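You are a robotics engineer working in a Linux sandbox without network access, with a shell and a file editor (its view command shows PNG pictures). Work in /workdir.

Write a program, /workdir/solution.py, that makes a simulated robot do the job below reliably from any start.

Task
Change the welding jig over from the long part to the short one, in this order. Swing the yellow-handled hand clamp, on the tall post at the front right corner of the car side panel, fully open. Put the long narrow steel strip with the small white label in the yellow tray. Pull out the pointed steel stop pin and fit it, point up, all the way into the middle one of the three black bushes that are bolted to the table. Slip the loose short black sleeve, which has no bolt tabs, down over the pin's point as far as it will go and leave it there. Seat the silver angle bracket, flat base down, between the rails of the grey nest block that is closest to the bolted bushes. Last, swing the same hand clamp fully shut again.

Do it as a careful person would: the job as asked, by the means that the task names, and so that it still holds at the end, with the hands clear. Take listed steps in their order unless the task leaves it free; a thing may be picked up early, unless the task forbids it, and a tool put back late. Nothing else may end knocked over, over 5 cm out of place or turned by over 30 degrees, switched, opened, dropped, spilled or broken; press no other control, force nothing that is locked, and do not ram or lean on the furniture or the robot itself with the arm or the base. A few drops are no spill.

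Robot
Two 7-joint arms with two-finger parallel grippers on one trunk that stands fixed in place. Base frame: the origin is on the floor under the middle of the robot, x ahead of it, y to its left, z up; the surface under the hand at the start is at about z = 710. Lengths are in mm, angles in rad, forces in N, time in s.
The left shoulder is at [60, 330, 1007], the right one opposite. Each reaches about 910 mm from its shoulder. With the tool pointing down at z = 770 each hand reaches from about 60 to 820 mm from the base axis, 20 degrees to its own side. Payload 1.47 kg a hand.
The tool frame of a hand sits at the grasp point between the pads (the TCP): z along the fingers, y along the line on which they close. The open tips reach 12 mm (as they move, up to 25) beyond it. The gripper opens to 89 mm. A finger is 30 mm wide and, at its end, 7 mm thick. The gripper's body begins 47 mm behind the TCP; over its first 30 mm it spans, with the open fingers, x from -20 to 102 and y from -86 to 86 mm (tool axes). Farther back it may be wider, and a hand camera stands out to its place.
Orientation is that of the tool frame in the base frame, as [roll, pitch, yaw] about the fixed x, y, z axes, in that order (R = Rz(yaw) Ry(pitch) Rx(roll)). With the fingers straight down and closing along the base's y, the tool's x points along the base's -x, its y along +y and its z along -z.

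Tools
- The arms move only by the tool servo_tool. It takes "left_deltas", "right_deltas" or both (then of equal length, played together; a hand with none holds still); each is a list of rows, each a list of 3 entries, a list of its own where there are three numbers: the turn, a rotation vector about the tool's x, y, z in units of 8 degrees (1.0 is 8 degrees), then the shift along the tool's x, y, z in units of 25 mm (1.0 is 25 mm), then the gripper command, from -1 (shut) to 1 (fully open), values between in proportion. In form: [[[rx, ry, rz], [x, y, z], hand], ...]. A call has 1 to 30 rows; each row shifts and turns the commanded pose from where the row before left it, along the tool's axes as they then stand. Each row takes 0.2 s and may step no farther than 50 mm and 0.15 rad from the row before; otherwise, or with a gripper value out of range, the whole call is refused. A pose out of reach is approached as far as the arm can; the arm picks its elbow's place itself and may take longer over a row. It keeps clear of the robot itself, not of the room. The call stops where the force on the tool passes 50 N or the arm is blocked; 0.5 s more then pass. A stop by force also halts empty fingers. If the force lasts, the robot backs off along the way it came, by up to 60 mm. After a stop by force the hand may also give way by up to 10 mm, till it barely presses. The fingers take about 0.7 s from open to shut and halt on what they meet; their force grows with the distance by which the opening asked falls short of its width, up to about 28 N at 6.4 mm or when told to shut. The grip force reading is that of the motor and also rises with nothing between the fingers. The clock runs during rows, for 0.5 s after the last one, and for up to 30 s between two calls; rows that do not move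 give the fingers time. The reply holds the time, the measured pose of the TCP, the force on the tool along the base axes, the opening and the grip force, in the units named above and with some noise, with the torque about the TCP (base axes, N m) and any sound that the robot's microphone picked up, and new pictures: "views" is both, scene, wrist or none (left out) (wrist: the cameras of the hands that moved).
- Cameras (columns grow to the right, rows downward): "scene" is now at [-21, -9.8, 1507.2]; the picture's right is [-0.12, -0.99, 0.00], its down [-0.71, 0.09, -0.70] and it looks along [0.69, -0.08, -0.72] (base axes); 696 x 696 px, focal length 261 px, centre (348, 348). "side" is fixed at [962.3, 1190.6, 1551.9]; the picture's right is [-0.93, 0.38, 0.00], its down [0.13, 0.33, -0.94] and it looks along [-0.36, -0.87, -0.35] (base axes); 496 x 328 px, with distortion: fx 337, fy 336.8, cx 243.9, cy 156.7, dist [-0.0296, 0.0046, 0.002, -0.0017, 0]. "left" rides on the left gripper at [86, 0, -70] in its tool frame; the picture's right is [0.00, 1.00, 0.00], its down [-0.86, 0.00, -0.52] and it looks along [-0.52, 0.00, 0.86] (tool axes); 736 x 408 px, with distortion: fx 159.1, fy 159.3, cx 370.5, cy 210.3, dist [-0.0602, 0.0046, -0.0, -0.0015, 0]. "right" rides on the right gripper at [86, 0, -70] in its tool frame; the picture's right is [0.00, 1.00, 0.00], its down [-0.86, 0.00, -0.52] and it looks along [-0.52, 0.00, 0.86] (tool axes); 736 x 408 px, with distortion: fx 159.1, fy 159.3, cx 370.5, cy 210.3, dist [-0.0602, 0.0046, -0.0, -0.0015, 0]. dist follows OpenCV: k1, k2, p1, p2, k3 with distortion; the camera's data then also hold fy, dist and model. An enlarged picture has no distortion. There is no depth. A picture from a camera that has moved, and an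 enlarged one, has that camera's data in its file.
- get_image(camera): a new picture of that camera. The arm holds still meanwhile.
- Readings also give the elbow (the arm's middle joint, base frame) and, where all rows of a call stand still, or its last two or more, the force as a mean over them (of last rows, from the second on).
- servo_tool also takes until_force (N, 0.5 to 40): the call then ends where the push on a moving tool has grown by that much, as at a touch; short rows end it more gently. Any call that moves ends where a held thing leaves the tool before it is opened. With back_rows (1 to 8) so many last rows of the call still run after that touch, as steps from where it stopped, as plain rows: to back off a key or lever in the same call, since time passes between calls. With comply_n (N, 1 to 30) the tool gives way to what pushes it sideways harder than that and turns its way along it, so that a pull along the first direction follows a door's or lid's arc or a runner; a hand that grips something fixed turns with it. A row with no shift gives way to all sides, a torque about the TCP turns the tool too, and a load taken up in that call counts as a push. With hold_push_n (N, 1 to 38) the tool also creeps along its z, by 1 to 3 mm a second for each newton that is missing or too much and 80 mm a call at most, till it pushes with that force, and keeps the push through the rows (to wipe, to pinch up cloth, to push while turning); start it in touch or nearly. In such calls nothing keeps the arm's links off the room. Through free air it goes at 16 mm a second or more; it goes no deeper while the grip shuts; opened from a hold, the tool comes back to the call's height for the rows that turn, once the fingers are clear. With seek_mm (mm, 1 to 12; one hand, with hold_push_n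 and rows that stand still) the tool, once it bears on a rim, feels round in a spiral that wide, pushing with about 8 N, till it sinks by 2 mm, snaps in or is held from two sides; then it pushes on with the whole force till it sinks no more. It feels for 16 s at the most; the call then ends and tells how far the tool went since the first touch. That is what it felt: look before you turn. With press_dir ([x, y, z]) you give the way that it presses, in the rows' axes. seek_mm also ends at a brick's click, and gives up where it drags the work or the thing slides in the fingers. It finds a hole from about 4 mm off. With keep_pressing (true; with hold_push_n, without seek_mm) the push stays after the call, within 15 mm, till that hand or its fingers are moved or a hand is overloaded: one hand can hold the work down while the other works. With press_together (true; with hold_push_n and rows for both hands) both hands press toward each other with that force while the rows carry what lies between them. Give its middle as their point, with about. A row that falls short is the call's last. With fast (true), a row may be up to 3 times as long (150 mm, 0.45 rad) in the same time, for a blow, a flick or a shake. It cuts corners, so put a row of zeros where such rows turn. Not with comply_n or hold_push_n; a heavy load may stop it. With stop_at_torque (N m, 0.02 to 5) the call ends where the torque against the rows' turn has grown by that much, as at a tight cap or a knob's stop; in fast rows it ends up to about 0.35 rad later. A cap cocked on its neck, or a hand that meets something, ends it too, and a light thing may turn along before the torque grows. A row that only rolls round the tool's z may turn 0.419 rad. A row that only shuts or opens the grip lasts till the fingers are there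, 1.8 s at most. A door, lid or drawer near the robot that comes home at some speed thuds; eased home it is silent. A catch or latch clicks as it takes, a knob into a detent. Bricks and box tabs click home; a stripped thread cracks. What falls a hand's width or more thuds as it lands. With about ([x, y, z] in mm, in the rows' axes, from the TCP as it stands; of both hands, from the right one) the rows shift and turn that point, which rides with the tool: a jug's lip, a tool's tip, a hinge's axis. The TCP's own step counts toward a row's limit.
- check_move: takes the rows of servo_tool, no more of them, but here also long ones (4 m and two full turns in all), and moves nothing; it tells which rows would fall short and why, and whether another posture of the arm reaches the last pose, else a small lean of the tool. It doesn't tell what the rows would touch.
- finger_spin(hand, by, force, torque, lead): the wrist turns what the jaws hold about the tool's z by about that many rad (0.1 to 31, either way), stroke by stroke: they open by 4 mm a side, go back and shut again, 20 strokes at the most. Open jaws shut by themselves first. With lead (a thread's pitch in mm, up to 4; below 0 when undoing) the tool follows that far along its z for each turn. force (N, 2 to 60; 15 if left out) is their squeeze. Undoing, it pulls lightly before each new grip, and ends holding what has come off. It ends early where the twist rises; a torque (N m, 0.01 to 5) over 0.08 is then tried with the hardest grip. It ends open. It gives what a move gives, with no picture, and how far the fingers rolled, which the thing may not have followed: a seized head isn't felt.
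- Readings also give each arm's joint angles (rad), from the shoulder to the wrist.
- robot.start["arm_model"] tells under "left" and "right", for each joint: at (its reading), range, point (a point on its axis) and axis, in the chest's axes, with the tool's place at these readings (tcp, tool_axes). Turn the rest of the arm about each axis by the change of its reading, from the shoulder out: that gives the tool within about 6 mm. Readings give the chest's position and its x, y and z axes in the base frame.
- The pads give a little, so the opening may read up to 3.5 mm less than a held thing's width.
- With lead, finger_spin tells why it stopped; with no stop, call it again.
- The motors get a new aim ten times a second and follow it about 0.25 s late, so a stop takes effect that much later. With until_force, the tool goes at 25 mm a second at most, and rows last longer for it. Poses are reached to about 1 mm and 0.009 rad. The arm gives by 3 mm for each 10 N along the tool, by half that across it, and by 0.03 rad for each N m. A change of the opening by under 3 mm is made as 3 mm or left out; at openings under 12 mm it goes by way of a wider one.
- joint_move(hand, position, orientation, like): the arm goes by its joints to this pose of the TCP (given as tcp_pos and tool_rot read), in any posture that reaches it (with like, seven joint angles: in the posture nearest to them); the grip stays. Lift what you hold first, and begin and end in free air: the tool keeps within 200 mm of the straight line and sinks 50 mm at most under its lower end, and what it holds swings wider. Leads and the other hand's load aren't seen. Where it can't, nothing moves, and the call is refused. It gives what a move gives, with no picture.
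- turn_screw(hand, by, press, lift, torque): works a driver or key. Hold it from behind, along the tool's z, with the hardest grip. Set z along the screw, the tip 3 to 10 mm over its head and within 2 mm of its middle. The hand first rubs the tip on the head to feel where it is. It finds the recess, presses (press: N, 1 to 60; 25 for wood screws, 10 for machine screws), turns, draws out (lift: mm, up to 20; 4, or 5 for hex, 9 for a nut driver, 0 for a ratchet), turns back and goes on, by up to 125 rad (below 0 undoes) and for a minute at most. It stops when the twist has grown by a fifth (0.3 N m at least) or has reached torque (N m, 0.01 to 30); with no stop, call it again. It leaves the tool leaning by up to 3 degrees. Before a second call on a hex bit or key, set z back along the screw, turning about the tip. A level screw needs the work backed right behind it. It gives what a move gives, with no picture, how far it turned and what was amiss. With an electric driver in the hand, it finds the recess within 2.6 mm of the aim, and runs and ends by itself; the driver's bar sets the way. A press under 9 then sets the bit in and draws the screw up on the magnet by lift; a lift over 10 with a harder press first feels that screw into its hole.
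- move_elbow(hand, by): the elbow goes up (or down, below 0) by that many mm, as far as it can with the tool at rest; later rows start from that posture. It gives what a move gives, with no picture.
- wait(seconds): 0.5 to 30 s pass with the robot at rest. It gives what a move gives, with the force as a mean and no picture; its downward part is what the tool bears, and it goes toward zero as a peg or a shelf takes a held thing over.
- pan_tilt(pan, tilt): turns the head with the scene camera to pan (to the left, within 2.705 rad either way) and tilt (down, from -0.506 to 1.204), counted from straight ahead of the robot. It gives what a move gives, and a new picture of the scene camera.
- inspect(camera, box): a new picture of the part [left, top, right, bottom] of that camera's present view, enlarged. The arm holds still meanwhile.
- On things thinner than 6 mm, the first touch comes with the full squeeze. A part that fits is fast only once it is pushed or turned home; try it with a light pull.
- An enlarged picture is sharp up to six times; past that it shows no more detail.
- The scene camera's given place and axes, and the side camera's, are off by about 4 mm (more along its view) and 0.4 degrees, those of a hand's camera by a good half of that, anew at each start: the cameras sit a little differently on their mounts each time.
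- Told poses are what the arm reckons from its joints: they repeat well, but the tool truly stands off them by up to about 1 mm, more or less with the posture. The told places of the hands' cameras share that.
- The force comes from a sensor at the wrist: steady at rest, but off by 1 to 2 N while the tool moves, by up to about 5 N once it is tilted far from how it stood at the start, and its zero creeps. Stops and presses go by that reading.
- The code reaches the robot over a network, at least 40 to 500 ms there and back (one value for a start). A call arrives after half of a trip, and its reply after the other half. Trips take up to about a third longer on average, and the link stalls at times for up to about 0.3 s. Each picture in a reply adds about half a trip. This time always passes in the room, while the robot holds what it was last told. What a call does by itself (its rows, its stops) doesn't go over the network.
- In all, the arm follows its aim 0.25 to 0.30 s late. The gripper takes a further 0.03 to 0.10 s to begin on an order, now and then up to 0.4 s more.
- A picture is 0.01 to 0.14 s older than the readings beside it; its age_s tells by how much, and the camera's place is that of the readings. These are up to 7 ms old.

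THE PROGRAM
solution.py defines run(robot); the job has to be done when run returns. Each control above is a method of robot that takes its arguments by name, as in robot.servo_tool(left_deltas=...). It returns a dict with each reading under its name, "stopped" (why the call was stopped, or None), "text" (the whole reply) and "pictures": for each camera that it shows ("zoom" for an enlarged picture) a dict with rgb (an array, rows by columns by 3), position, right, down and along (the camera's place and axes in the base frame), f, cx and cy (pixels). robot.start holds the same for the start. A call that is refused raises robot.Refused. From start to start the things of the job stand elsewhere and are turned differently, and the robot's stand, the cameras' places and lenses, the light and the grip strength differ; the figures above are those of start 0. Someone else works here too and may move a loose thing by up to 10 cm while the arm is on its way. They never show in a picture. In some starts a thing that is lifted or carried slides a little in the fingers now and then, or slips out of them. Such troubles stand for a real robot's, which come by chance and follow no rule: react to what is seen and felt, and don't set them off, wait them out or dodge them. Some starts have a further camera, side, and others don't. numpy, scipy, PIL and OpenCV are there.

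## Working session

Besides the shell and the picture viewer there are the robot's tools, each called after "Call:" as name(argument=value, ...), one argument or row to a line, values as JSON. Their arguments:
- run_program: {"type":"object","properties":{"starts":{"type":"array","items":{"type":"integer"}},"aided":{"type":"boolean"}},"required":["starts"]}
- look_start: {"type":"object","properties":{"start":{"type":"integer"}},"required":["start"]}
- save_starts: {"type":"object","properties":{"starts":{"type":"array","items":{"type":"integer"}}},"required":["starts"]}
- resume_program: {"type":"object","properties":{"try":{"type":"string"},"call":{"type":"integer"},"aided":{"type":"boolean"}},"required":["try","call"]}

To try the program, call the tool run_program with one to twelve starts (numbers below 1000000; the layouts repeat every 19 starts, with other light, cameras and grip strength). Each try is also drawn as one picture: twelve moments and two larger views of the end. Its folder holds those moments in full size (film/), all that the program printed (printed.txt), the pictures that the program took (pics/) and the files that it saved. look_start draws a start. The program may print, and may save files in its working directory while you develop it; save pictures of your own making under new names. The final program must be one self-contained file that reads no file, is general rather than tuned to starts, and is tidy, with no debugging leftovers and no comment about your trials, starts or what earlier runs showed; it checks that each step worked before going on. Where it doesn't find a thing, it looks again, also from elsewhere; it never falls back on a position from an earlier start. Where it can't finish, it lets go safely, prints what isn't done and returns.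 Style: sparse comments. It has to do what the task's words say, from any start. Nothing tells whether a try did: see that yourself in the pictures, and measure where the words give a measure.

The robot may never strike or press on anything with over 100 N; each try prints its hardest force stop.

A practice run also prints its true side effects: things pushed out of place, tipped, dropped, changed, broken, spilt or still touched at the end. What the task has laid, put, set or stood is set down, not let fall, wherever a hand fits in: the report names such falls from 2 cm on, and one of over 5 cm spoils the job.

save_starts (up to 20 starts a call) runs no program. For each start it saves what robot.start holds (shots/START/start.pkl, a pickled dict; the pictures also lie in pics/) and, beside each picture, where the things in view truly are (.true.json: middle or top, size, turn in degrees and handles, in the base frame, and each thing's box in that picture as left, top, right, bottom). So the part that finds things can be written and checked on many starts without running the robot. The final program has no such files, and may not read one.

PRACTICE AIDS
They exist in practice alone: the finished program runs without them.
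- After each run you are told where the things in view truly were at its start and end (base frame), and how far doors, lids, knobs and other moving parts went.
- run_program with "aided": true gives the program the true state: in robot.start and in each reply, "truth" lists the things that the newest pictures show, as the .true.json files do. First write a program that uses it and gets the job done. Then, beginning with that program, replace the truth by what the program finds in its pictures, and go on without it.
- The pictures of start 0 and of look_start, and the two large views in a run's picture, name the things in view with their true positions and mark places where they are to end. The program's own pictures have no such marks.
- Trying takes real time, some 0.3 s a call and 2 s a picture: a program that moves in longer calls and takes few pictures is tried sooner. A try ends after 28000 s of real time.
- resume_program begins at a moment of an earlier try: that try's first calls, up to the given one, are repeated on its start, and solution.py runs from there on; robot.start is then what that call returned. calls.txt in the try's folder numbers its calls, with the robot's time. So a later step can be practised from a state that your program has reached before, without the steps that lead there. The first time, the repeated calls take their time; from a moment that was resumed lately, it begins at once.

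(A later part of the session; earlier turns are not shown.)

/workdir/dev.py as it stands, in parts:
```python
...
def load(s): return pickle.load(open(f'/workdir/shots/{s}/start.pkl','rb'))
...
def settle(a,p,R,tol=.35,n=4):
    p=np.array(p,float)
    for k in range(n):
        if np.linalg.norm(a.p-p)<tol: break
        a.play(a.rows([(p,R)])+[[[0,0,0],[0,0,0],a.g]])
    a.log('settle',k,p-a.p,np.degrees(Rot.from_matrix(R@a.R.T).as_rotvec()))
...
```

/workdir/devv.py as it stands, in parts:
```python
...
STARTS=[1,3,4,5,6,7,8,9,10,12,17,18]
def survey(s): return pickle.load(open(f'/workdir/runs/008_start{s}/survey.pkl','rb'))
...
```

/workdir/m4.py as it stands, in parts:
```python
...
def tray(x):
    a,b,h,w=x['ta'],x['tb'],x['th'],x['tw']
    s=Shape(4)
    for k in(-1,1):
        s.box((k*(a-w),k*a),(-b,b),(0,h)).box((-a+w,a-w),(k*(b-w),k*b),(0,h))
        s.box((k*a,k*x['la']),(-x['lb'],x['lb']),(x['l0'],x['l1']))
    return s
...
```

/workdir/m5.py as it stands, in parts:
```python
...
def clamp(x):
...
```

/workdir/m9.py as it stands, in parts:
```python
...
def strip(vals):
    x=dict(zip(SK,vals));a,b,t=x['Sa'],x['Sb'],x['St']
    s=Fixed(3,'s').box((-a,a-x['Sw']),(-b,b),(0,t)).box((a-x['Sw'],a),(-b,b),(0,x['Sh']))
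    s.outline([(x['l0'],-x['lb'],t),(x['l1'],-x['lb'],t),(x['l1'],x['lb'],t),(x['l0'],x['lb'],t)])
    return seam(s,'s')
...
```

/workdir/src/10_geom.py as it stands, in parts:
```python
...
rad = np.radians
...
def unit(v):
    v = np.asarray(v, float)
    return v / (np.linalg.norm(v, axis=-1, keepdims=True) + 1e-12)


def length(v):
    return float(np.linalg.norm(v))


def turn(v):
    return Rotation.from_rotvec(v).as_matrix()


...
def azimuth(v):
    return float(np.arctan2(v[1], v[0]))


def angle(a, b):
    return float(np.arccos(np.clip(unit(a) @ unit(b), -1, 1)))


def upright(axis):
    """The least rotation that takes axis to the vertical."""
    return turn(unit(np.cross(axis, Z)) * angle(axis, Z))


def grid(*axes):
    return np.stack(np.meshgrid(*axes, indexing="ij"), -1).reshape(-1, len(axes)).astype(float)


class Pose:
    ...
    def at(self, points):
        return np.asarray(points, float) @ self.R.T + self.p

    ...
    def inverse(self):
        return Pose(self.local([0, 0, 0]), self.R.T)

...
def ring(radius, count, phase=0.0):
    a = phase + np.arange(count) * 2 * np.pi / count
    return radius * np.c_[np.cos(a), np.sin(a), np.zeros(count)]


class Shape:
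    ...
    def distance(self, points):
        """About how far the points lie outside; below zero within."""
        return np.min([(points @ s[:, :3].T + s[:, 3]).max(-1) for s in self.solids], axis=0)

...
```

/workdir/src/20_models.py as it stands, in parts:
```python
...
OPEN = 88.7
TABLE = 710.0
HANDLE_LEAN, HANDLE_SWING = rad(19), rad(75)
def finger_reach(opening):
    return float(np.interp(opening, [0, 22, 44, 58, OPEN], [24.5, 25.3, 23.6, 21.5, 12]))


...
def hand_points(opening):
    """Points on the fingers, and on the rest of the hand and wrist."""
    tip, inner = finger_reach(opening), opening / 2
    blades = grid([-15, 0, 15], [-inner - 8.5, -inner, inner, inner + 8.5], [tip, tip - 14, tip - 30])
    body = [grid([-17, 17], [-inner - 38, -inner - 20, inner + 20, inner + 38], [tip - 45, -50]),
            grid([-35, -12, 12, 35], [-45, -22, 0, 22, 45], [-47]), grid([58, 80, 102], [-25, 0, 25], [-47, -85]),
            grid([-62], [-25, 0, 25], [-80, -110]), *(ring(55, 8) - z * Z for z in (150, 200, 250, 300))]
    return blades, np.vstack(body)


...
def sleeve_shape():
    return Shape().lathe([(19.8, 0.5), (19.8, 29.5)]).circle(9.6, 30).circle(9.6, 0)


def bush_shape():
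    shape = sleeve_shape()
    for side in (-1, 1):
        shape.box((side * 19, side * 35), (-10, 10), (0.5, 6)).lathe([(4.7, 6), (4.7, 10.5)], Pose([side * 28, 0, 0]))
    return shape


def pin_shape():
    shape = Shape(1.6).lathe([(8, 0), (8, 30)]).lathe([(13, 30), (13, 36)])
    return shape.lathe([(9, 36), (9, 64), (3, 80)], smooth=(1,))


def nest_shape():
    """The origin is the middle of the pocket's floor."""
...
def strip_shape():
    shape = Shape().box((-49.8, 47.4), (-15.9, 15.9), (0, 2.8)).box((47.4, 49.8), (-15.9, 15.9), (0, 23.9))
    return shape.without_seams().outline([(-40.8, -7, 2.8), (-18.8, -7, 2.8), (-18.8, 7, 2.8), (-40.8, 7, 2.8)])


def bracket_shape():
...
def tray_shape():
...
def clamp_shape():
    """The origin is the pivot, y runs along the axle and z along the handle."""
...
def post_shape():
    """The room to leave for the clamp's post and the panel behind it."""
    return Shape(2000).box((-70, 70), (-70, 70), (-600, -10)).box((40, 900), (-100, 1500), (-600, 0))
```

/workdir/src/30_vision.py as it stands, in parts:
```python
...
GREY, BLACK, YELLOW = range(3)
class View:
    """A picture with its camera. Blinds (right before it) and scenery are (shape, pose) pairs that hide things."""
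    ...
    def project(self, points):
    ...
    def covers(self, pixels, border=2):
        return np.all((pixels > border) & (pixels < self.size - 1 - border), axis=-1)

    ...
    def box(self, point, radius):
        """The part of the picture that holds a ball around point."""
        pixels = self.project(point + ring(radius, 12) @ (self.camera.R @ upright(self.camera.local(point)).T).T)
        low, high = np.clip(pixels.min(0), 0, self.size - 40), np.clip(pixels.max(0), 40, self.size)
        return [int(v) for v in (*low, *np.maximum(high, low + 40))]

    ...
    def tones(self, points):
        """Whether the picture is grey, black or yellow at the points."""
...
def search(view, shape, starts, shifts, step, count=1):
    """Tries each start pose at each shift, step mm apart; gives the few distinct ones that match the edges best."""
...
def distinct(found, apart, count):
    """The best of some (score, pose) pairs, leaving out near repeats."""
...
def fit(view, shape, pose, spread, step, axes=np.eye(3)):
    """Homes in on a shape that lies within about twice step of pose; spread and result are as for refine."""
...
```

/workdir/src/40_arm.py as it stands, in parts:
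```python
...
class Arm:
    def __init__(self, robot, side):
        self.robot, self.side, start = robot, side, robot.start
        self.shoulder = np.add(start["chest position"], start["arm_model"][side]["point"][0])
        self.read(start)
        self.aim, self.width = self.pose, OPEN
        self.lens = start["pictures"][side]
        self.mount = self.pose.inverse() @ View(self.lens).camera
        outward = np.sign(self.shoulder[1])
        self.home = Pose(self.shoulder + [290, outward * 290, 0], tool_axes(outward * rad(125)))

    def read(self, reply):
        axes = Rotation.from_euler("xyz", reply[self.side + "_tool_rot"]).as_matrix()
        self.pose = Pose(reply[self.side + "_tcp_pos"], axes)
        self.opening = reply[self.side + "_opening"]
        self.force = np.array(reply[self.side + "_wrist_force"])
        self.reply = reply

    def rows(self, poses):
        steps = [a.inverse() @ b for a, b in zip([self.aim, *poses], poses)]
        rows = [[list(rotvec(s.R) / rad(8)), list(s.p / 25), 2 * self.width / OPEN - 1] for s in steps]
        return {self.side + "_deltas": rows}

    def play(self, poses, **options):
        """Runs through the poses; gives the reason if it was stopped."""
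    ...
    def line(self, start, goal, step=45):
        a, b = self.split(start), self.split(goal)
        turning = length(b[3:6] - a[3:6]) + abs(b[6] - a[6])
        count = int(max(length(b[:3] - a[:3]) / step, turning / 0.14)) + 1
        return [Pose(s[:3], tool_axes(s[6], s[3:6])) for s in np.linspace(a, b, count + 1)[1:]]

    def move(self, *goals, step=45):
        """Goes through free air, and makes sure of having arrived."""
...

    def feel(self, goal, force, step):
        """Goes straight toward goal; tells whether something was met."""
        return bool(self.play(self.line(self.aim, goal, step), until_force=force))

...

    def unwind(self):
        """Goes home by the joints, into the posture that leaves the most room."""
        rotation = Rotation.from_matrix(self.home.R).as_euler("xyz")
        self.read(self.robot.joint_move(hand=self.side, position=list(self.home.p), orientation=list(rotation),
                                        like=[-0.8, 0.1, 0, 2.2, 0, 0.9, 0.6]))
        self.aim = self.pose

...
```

View /workdir/v/a.png

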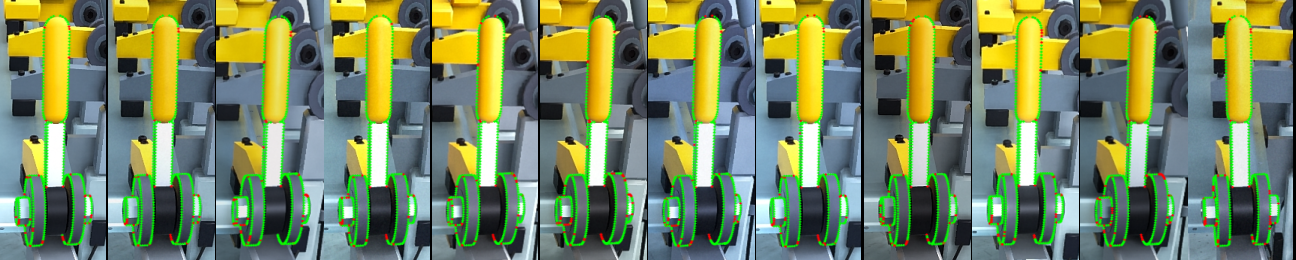

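```bash
cd /workdir && python3 - <<'E'
import re
s=open('src/10_geom.py').read()
s=s.replace('''def upright(axis):
    """The least rotation that takes axis to the vertical."""
    return turn(unit(np.cross(axis, Z)) * angle(axis, Z))
''','''def align(a, b=Z):
    """The least rotation that takes direction a to b."""
    return turn(unit(np.cross(a, b) + 1e-9 * X) * angle(a, b))
''')
open('src/10_geom.py','w').write(s)
for f in ('src/30_vision.py','src/35_parts.py','src/40_arm.py'):
    s=open(f).read().replace('upright(','align(');open(f,'w').write(s)
s=open('src/20_models.py').read()
s=s.replace("blades = grid([-15, 0, 15], [-inner - 8.5, -inner, inner, inner + 8.5], [tip, tip - 14, tip - 30])",
 "across = np.outer([-1, 1], inner + np.array([0, 4.2, 8.5])).ravel()\n    blades = grid(np.linspace(-15, 15, 7), across, [tip, tip - 10, tip - 20, tip - 30])")
s=s.replace("for z in (150, 200, 250, 300))]","for z in range(150, 400, 50))]")
open('src/20_models.py','w').write(s)
E
cat > src/35_parts.py <<'E'
# ---------------------------------------------------------------- the things of the job

FLIP = Pose(30 * Z, turn(np.pi * Y))


class Grasp:
    """The tool's pose in a part's axes, the width between the pads, and how much it is disliked."""

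    def __init__(self, tool, width, cost=0.0):
        self.tool, self.width, self.cost = tool, width, cost
        self.gap = min(width + 22, OPEN)


def grasps(frames, width, tips, cost=0.0):
    """Grasps that close along each frame's y; tips are (lean in degrees, x, z) of the fingertips, and mirrored."""
    found = []
    for lean, x, z in sorted({(side * lean, side * x, z) for lean, x, z in tips for side in (-1, 1)}):
        along = np.array([np.sin(rad(lean)), 0, -np.cos(rad(lean))])
        for closing in Y, -Y:
            tool = Pose([x, 0, z] - finger_reach(width) * along, np.c_[np.cross(closing, along), closing, along])
            found += [Grasp(frame @ tool, width, cost) for frame in frames]
    return found


def spins(count, span=2 * np.pi):
    return [Pose(R=turn(span * i / count * Z)) for i in range(count)]


class Thing:
    """Marks are points that show in its tone; downs are the ways in which it can lie, the usual one first."""

    def __init__(self, name, shape, tone, marks, downs=(-Z,), yaws=30, holds=(), lathed=False):
        self.name, self.shape, self.tone, self.marks = name, shape, tone, np.array(marks, float)
        self.yaws, self.grasps, self.lathed = yaws, list(holds), lathed
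        self.corners = shape.corners()
        self.low, self.high = self.corners.min(0), self.corners.max(0)
        self.centre, self.radius = (self.low + self.high) / 2, length(self.high - self.low) / 2
        self.rests = [self.resting(align(-unit(down))) for down in downs]
        self.pose, self.rough, self.doubts = None, True, []

    def resting(self, R):
        return Pose(np.r_[-(R @ self.centre)[:2], -(self.corners @ R[2]).min()], R)

    def middle(self):
        return self.pose.at(self.centre)

    def toned(self, view, marks):
        return np.mean(view.tones(marks) == self.tone, axis=-1)

    def match(self, view, guess, spread, step, axes=np.eye(3)):
        """As fit, but a lathed thing keeps its turn about its own axis."""
        pose, support = fit(view, self.shape, guess, spread, step, axes)
        if self.lathed:
            pose = Pose(pose.p, align(guess.R[:, 2], pose.R[:, 2]) @ guess.R)
        return pose, support

    def hunt(self, view, rest, spots, tilt=1, step=6, count=8):
        """Tries it lying one way at the spots, turned every way; gives (support, pose) pairs."""
        spots = spots[view.covers(view.project(spots), 8)]
        spots = spots[self.toned(view, rest.at(self.marks) + spots[:, None]) > 0.3]
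        if not len(spots):
            return []
        starts = [spin @ rest for spin in spins(1 if self.lathed and abs(rest.R[2, 2]) > 0.9 else self.yaws)]
        cells = np.floor(spots[:, :2] / (0.35 * length(view.camera.p - spots.mean(0))))
        rough = [f for cell in np.unique(cells, axis=0)
                 for f in search(view, self.shape, starts, spots[(cells == cell).all(1)], step, count)]
        spread = [9, 9, max(1, tilt / 2), tilt, tilt, 9]
        fits = [self.match(view, pose, spread, step / 1.5) for _, pose in distinct(rough, 3 * step, count)]
        return [(support, pose) for pose, support in fits if self.toned(view, pose.at(self.marks)) >= 0.6]


def make_strip():
    tab = Pose([48.6, 0, 0], turn(np.pi / 2 * Z))
    holds = grasps([tab], 2.8, [(0, 0, 6.5), (10, 1.5, 9), (20, 3, 11.5), (30, 4, 14), (75, 6, 21), (90, 9, 21.5)])
    holds += grasps([Pose([25, 0, 0])], 32, [(180, 0, 9), (165, 2, 7)], cost=3)
    marks = grid([-30, 0, 30], [-8, 8], [1.5])
    return Thing("strip", strip_shape(), GREY, marks, [-Z, Y, -Y, [-21, 0, 100]], holds=holds)


def make_pin():
    tips = [(0, 0, 39), (10, 2, 41), (20, 3.5, 44), (30, -4.5, 42), (45, -2.3, 46), (70, 3, 55), (90, 8, 54)]
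    return Thing("pin", pin_shape(), BLACK, ring(11, 10) + 33 * Z, [-Z, [1, 0, 0.14], [1, 0, -0.165]],
                 holds=grasps(spins(12, np.pi), 18, tips), lathed=True)


def make_sleeve():
    tips = [(0, 0, 9), (10, 2, 10.5), (20, 3.5, 12), (30, 3, 11), (45, 5, 14), (90, 12, 15)]
    frames = [spin @ end for spin in spins(12, np.pi) for end in (Pose(), FLIP)]
    return Thing("sleeve", sleeve_shape(), BLACK, np.vstack([ring(15, 6) + z * Z for z in (5, 25)]), [-Z, X],
                 holds=grasps(frames, 40, tips), lathed=True)


def make_bracket():
    holds = grasps([Pose([0, 23.2, 0])], 2.9, [(0, 0, 15), (10, 1.5, 17.5), (20, 3, 20), (45, 5, 26), (60, 5, 28)])
    ends = [(lean, 2 * np.sin(rad(lean)), -2 * np.cos(rad(lean))) for lean in range(0, 181, 15)]
    holds += grasps([Pose([0, 8, 14], turn(np.pi / 2 * Z))], 80, ends, cost=6)
    marks = grid([-25, 0, 25], [-12, 16], [3])
    return Thing("bracket", bracket_shape(), GREY, marks, [-Z, Y, X, -X, [0, -33, 47]], holds=holds)


def make_tray():
    return Thing("tray", tray_shape(), YELLOW, grid([-45, 0, 45], [-70, 0, 70], [10]), yaws=45)


def make_bush():
    return Thing("bush", bush_shape(), BLACK, grid([-31, -23, 23, 31], [-7, 7], [4]), yaws=17)


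def make_nest():
    return Thing("nest", nest_shape(), GREY, grid([-30, 0, 30], [-20, 20], [0]), yaws=36)


class Clamp(Thing):
    def __init__(self):
        super().__init__("clamp", clamp_shape(), YELLOW, grid([0], [-6, 6], [108, 140, 175]))

    def level(self):
        """The frame at the pivot with z up and x toward the panel."""
        return Pose(self.pose.p, turn(azimuth(np.cross(self.pose.R[:, 1], Z)) * Z))

    def lean(self):
        x, _, z = self.pose.R[:, 2] @ self.level().R
        return float(np.arctan2(x, z))

    def spot(self, view, places):
        """Tries it shut, with its pivot at the places; gives (support, pose) pairs."""
        shut = Pose(R=turn(HANDLE_LEAN * Y))
        places = places[view.covers(view.project(places), 8)]
        places = places[self.toned(view, shut.at(self.marks) + places[:, None]) == 1]
        places = places[self.toned(view, shut.at(grid([0], [0], [0, 50, 85])) + places[:, None]) == 0]
        if not len(places):
            return []
        starts = [Pose(R=turn(yaw * Z)) @ shut for yaw in rad([-20, -10, 0, 10, 20])]
        rough = search(view, self.shape, starts, places, 6, 12)
        return [fit(view, self.shape, pose, [30, 10, 15, 1, 2, 9], 5)[::-1] for _, pose in rough]


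class Place:
    """Where a part is to go: (pose, cost) goals in the target's axes, and from what height it is guided in.

    It is there once it lies between the corners of box, with its z within tilt degrees of the target's.
    """

    def __init__(self, target, goals, entry, box=None, tilt=180):
        self.target, self.goals, self.entry, self.box, self.tilt = target, goals, entry, box, tilt

    def frame(self):
        return self.target.pose if self.target else Pose()

    def holds(self, part, pose, margin=0.0):
        local = self.frame().inverse() @ pose
        corners = local.at(part.corners)
        inside = np.all(corners > np.add(self.box[0], margin)) and np.all(corners < np.subtract(self.box[1], margin))
        return bool(inside) and angle(local.R[:, 2], Z) <= rad(self.tilt)


def in_tray(strip, tray):
    place = Place(tray, [], 34, ([-70, -101, -14], [70, 101, 52]))
    for i, rest in enumerate(strip.rests):
        for spot in grid([-25, 0, 25], [-50, 0, 50], [3.5]):
            goals = [Pose(spot) @ spin @ rest for spin in spins(12)]
            place.goals += [(g, 3 * (i > 0) + length(spot) / 80) for g in goals if place.holds(strip, tray.pose @ g, 13)]
    return place


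def in_bush(bush):
    return Place(bush, [(spin, 0) for spin in spins(24)], 30, ([-18, -18, -4], [18, 18, 83.5]), 6)


def on_pin(bush):
    goals = [(Pose(36 * Z) @ spin @ end, 0) for spin in spins(12) for end in (Pose(), FLIP)]
    return Place(bush, goals, 44, ([-25, -25, 32], [25, 25, 69.5]))


def in_nest(nest):
    return Place(nest, [(spin, 0) for spin in spins(2)], 12, ([-44, -29, -4], [44, 29, 39.5]), 3.5)
E
python3 - <<'E'
s=open('/workdir/src/40_arm.py').read()
s=s.replace('''        self.aim, self.width = self.pose, OPEN
''','''        self.aim, self.width = self.pose, OPEN
        self.load, self.grasp = None, None
''')
s=s.replace('''    def feel(self, goal''','''    def settle(self, goal, tolerance=0.35):
        """Makes up for the play in the joints."""
        self.move(goal)
        for _ in range(5):
            if length((goal.p - self.pose.p)[:2]) < tolerance:
                break
            self.play([self.aim + np.clip(0.7 * (goal.p - self.pose.p), -1, 1)] * 2)

    def feel(self, goal''')
s=s.replace('''    def unwind(self):''','''    def holding(self, width):
        return max(width - 5, 1.2) < self.opening < width + 5

    def reaches(self, poses):
        return "fall short" not in self.robot.check_move(**self.rows(poses))["text"]

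    def strain(self, tools):
        """How awkward tool poses over the table are; endless where they are out of reach."""
        along, wrist = tools.R[..., 2], tools.p - 247 * tools.R[..., 2] - self.shoulder
        out = unit(wrist - np.sum(wrist * along, -1, keepdims=True) * along)
        span = np.linalg.norm(wrist - 76 * out, axis=-1)
        bearing = unit((tools.p - self.shoulder) * [1, 1, 0])
        twist = np.arccos(np.clip(np.sum(tools.R[..., 0] * out, -1), -1, 1))
        lean, inward = np.arccos(np.clip(-along[..., 2], -1, 1)), np.maximum(-np.sum(along * bearing, -1), 0)
        cost = 3 * ((span - 400) / 210) ** 6 + (twist / rad(100)) ** 2 + lean / rad(18) + 6 * inward
        return np.where((np.abs(span - 400) < 212) & (twist < rad(150)) & (lean < rad(100)), cost, np.inf)

    def unwind(self):''')
open('/workdir/src/40_arm.py','w').write(s)
E
cat > src/50_jig.py <<'E'
# ---------------------------------------------------------------- what is known, and planning

HOVER = 75


def backed(tool, distance):
    return tool + tool.R[:, 2] * -distance


def body_points(opening, load=None, grasp=None):
    """Points on the hand and on what it holds, in the tool's axes."""
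    held = [grasp.tool.local(np.vstack([load.corners, load.shape.points[::4]]))] if load else []
    return np.vstack([*hand_points(opening), *held])


class Jig:
    def __init__(self):
        self.clamp, self.tray, self.bushes, self.nests = Clamp(), make_tray(), [], []
        self.strip, self.pin, self.sleeve, self.bracket = make_strip(), make_pin(), make_sleeve(), make_bracket()
        self.post = Thing("post", post_shape(), GREY, [Z])

    def known(self, *but):
        things = [self.clamp, self.tray, self.strip, self.pin, self.sleeve, self.bracket, *self.bushes, *self.nests]
        return [thing for thing in things if thing.pose and thing not in but]

    def room(self, points, *but):
        """How far the points are from the table and from all known things."""
        room = points[:, 2].min() - TABLE
        for thing in self.known(*but) + [self.post] * bool(self.post.pose):
            local = thing.pose.local(points)
            local = local[np.all((local > thing.low - 60) & (local < thing.high + 60), axis=1)]
            if len(local):
                room = min(room, thing.shape.distance(local).min())
        return room

    def floors(self, thing, spots):
        """Sorts spots by what a thing would lie on there; gives (spots, how far it may be tilted) pairs."""
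        groups, spots = [], spots.copy()
        for under, height, tilt in [(nest, 6, 12) for nest in self.nests] + [(self.tray, 3.5, 1)]:
            if under.pose and under is not thing:
                inside = np.all(np.abs(under.pose.local(spots)[:, :2]) < under.high[:2], axis=1)
                groups.append((spots[inside] * [1, 1, 0] + under.pose.at(height * Z)[2] * Z, tilt))
                spots = spots[~inside]
        return groups + [(spots, 1)]

    def table(self, step):
        """The spots of the table that lie before the post and within the arms' reach."""
        far = self.clamp.pose.p[0] - 40 if self.clamp.pose else 800
        return grid(np.arange(150, far, step), np.arange(-650, 850, step), [TABLE])

    def free_spots(self, part, near, count):
        spots = self.table(35)
        spots = spots[(spots[:, 0] > spots[:, 0].max() - 360) & (spots[:, 0] < spots[:, 0].max() - 170)]
        around = np.vstack([ring(r, 16) + 12 * Z for r in np.linspace(0, part.radius + 45, 6)])
        free = [spot for spot in spots if self.room(spot + around, part) > 11]
        return sorted(free, key=lambda spot: length(spot - near))[:count]

    def tightness(self, part, pose, grasp):
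        """A cost for the lack of room around a hand that takes or leaves the part at pose."""
        tool, (blades, body) = pose @ grasp.tool, hand_points(grasp.gap)
        blades = np.vstack([blades, hand_points(grasp.width + 8)[0], blades - 35 * Z, blades - HOVER * Z])
        room = min(self.room(tool.at(blades), part), self.room(tool.at(np.vstack([body, body - HOVER * Z])), part) - 6)
        if room < 1.5 or part.shape.distance(grasp.tool.at(body)).min() < 4:
            return np.inf
        return 0.5 * max(8 - room, 0)

    def plan(self, arms, part, start, place, holds):
        """The cheapest (cost, arm, grasp, goal) that takes the part from start (None if it is held) to a place."""
        if not place.goals:
            return None
        tools, frame = Pose([g.tool.p for g in holds], [g.tool.R for g in holds]), place.frame()
        costs = np.array([[arm.strain(frame @ goal @ tools) + cost for goal, cost in place.goals] for arm in arms])
        costs += [g.cost for g in holds]
        if start:
            costs += np.array([arm.strain(start @ tools) for arm in arms])[:, None]
        best, taking, tried = (np.inf,), {}, 0
        for a, k, g in zip(*np.unravel_index(np.argsort(costs, axis=None), costs.shape)):
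            if costs[a, k, g] >= best[0] or tried > 300:
                break
            if g not in taking:
                taking[g] = self.tightness(part, start, holds[g]) if start else 0
            cost, goal = costs[a, k, g] + taking[g], place.goals[k][0]
            if cost < best[0]:
                cost, tried = cost + self.tightness(part, frame @ goal, holds[g]), tried + 1
                best = (cost, arms[a], holds[g], goal) if cost < best[0] else best
        return best if best[0] < np.inf else None

    def on_table(self, part, near, count):
        goals = [(Pose(spot) @ spin @ rest, 2 * (i > 0)) for spot in self.free_spots(part, near, count)
                 for i, rest in enumerate(part.rests) for spin in spins(8)]
        return Place(None, goals, 12)

    def relay(self, arms, part, place):
        """Free places on the table from which the part can go on to its own."""
        stop = self.on_table(part, np.array([420, 0, TABLE]), 1)
        onward = [(goal, self.plan(arms, part, goal, place, part.grasps)) for goal, _ in stop.goals]
        stop.goals = [(goal, plan[0]) for goal, plan in onward if plan]
        return stop

    def route(self, arm, goal):
        """Poses that take the hand up, over everything known, and down to goal."""
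        points, routes = body_points(arm.opening, arm.load, arm.grasp), []
        for height in (52, 70, 100, 140) if arm.load else (95, 140):
            a, b = (pose + max(TABLE + height - pose.at(points)[:, 2].min(), 0) * Z for pose in (arm.aim, goal))
            straight = arm.line(a, b, 20)
            for swerve in 0, -60, 60, -130:
                middle = straight[len(straight) // 2] + swerve * X
                poses = arm.line(a, middle, 20) + arm.line(middle, b, 20)
                room = min(self.room(pose.at(points), arm.load) for pose in poses)
                awkward = sum(np.isinf(arm.strain(pose)) for pose in poses)
                routes.append((min(room, 15) - 3 * awkward, [a, middle, b, goal]))
                if routes[-1][0] == 15:
                    return routes[-1][1]
        return max(routes, key=lambda route: route[0])[1]
E
cat > t6.py <<'E'
from devv import *
which=sys.argv[1:]
for s in STARTS:
    d=survey(s);T=d['truth'];V=[View(t) for t in d['tiles']];t0=time.time()
    mb=np.array(T['middle pin bush']['top']);off=mb-[530,100,710]
    jig=Jig();r=distinct(jig.clamp.spot(V[3],grid(np.arange(550,1000,25),np.arange(-500,500,6),np.arange(1050,1320,6))),30,3)
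    t=np.array(T['front right hand clamp']['pivot']);jig.clamp.pose=r[0][1]
    if 'clamp' in which: print(s,f'{time.time()-t0:.1f}s',[(round(sc,2),(p.p-t).round().tolist(),round(np.degrees(azimuth(p.R[:,0])))) for sc,p in r])
    def allof(th,k=5):
        t0=time.time();r=[f for v in V[:3] for sp,tilt in jig.floors(th,jig.table(6)) for f in th.hunt(v,th.rests[0],sp,tilt)]
        out=[]
        for sc,p in sorted(r,key=lambda f:-f[0]):
            if all(length(p.p-q.p)>25 for _,q in out): out.append((sc,p))
        if th.name in which: print(s,th.name,f'{time.time()-t0:.1f}s',[(round(sc,2),*(p.p-off)[:2].round().astype(int).tolist()) for sc,p in out[:k]])
        return out
    if 'bush' in which: allof(make_bush())
    if 'sleeve' in which: allof(jig.sleeve)
    if 'strip' in which:
        for sc,p in allof(make_nest())[:2]: n=make_nest();n.pose=p;jig.nests.append(n)
        allof(jig.strip,3)
E
timeout 580 python3 t6.py clamp bush sleeve strip
```

```text
1 2.4s [(0.84, [3.0, 6.0, 0.0], 6), (0.55, [-42.0, 10.0, 14.0], 2), (0.5, [57.0, -2.0, -21.0], 6)]
1 bush 1.1s [(0.86, 532, 188), (0.86, 532, 107), (0.74, 533, -273)]
1 sleeve 0.2s [(0.97, 397, 72), (0.89, 532, 107), (0.88, 532, 188), (0.68, 533, -273)]
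1 strip 6.1s [(0.9, 555, 328), (0.75, 586, 346), (0.66, 512, 355)]
3 2.5s [(0.84, [3.0, -2.0, -2.0], 5), (0.59, [42.0, -9.0, -19.0], 4), (0.51, [82.0, -11.0, -34.0], 2)]
3 bush 0.9s [(0.84, 529, 100), (0.83, 529, 180), (0.76, 527, -281)]
3 sleeve 0.2s [(0.94, 357, 130), (0.87, 529, 99), (0.86, 529, 180), (0.7, 526, -280)]
3 strip 6.1s [(0.91, 555, 321), (0.64, 513, 330), (0.57, 652, -74)]
4 2.2s [(0.82, [2.0, -4.0, -6.0], 5), (0.56, [34.0, -10.0, -14.0], 2), (0.43, [156.0, -29.0, -55.0], 1)]
4 bush 0.9s [(0.82, 525, 176), (0.81, 526, 96), (0.69, 525, -282)]
4 sleeve 0.1s [(0.95, 397, 92), (0.88, 525, 176), (0.85, 525, 96), (0.67, 525, -282)]
4 strip 7.2s [(0.94, 553, 317), (0.72, 179, -17), (0.69, 504, 320)]
5 2.7s [(0.84, [3.0, 5.0, -1.0], 5), (0.48, [68.0, -2.0, -22.0], 6), (0.43, [267.0, -17.0, -83.0], -3)]
5 bush 1.1s [(0.83, 530, 106), (0.81, 530, 186), (0.71, 530, -275)]
5 sleeve 0.2s [(0.94, 351, 39), (0.85, 530, 106), (0.84, 530, 186), (0.65, 530, -274)]
5 strip 6.6s [(0.89, 556, 328), (0.67, 508, 333), (0.6, 510, 730)]
6 2.7s [(0.81, [7.0, 5.0, -3.0], 5), (0.47, [141.0, -15.0, -44.0], 1), (0.44, [60.0, -5.0, -19.0], 3)]
6 bush 1.1s [(0.83, 531, 102), (0.81, 529, 182), (0.69, 534, -278)]
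6 sleeve 0.2s [(0.92, 397, 109), (0.86, 529, 182), (0.79, 530, 102), (0.67, 534, -278)]
6 strip 7.2s [(0.95, 555, 324), (0.63, 183, -8), (0.61, 513, 329)]
7 2.5s [(0.82, [-3.0, 0.0, -9.0], 6), (0.42, [144.0, -23.0, -64.0], 0), (0.4, [81.0, -14.0, -33.0], 2)]
7 bush 1.0s [(0.84, 518, 101), (0.83, 517, 180), (0.69, 518, -277)]
7 sleeve 0.2s [(0.94, 317, 159), (0.87, 517, 101), (0.83, 517, 180), (0.67, 518, -277)]
7 strip 7.5s [(0.9, 544, 321), (0.68, 502, 328), (0.65, 173, -17)]
8 2.5s [(0.81, [5.0, 1.0, 3.0], 5), (0.45, [50.0, -8.0, -10.0], 2), (0.44, [175.0, -26.0, -51.0], 0)]
8 bush 0.9s [(0.86, 536, 178), (0.84, 536, 98), (0.69, 540, -285)]
8 sleeve 0.1s [(0.94, 414, 45), (0.86, 535, 178), (0.83, 536, 98), (0.66, 539, -284)]
8 strip 6.5s [(0.94, 562, 321), (0.66, 513, 324), (0.61, 622, 334)]
9 2.5s [(0.82, [2.0, 4.0, -2.0], 5), (0.5, [50.0, -3.0, -21.0], 5), (0.43, [112.0, -6.0, -46.0], 2)]
9 bush 1.0s [(0.85, 527, 103), (0.83, 527, 183), (0.73, 529, -278)]
9 sleeve 0.1s [(0.96, 365, 86), (0.88, 527, 103), (0.86, 527, 183), (0.71, 528, -278)]
9 strip 6.5s [(0.93, 551, 324), (0.67, 509, 330), (0.53, 505, 730)]
10 2.5s [(0.85, [5.0, 4.0, -10.0], 6), (0.59, [151.0, -10.0, -70.0], 0), (0.53, [54.0, -2.0, -26.0], 6)]
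10 bush 1.1s [(0.84, 525, 187), (0.83, 525, 107), (0.71, 523, -270)]
10 sleeve 0.2s [(0.91, 369, 58), (0.88, 524, 107), (0.88, 525, 187), (0.67, 523, -269)]
10 strip 6.8s [(0.87, 555, 329), (0.65, 512, 335), (0.59, 538, 701)]
12 2.4s [(0.8, [-1.0, -9.0, -4.0], 5), (0.53, [41.0, -14.0, -15.0], 2), (0.48, [176.0, -27.0, -67.0], -3)]
12 bush 1.1s [(0.85, 526, 174), (0.83, 525, 94), (0.7, 521, -285)]
12 sleeve 0.2s [(0.95, 380, 61), (0.89, 525, 174), (0.86, 524, 94), (0.66, 521, -285)]
12 strip 7.7s [(0.88, 553, 315), (0.76, 585, 331), (0.76, 103, 223)]
17 2.6s [(0.8, [1.0, 7.0, -2.0], 6), (0.53, [38.0, -1.0, -16.0], 2), (0.52, [160.0, -19.0, -55.0], 1)]
17 bush 1.0s [(0.82, 531, 110), (0.8, 530, 190), (0.67, 530, -269)]
17 sleeve 0.2s [(0.92, 417, -32), (0.85, 530, 190), (0.84, 530, 110), (0.65, 530, -269)]
17 strip 6.4s [(0.88, 556, 331), (0.63, 518, 339), (0.58, 590, 345)]
18 2.3s [(0.82, [-7.0, 1.0, -0.0], 5), (0.51, [124.0, -2.0, -43.0], 1), (0.39, [267.0, -7.0, -87.0], -6)]
18 bush 1.0s [(0.86, 519, 182), (0.83, 520, 103), (0.69, 519, -279)]
18 sleeve 0.2s [(0.94, 352, 126), (0.84, 519, 102), (0.84, 519, 182), (0.64, 519, -279)]
18 strip 6.1s [(0.92, 547, 325), (0.7, 498, 330), (0.66, 496, 724)]
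```

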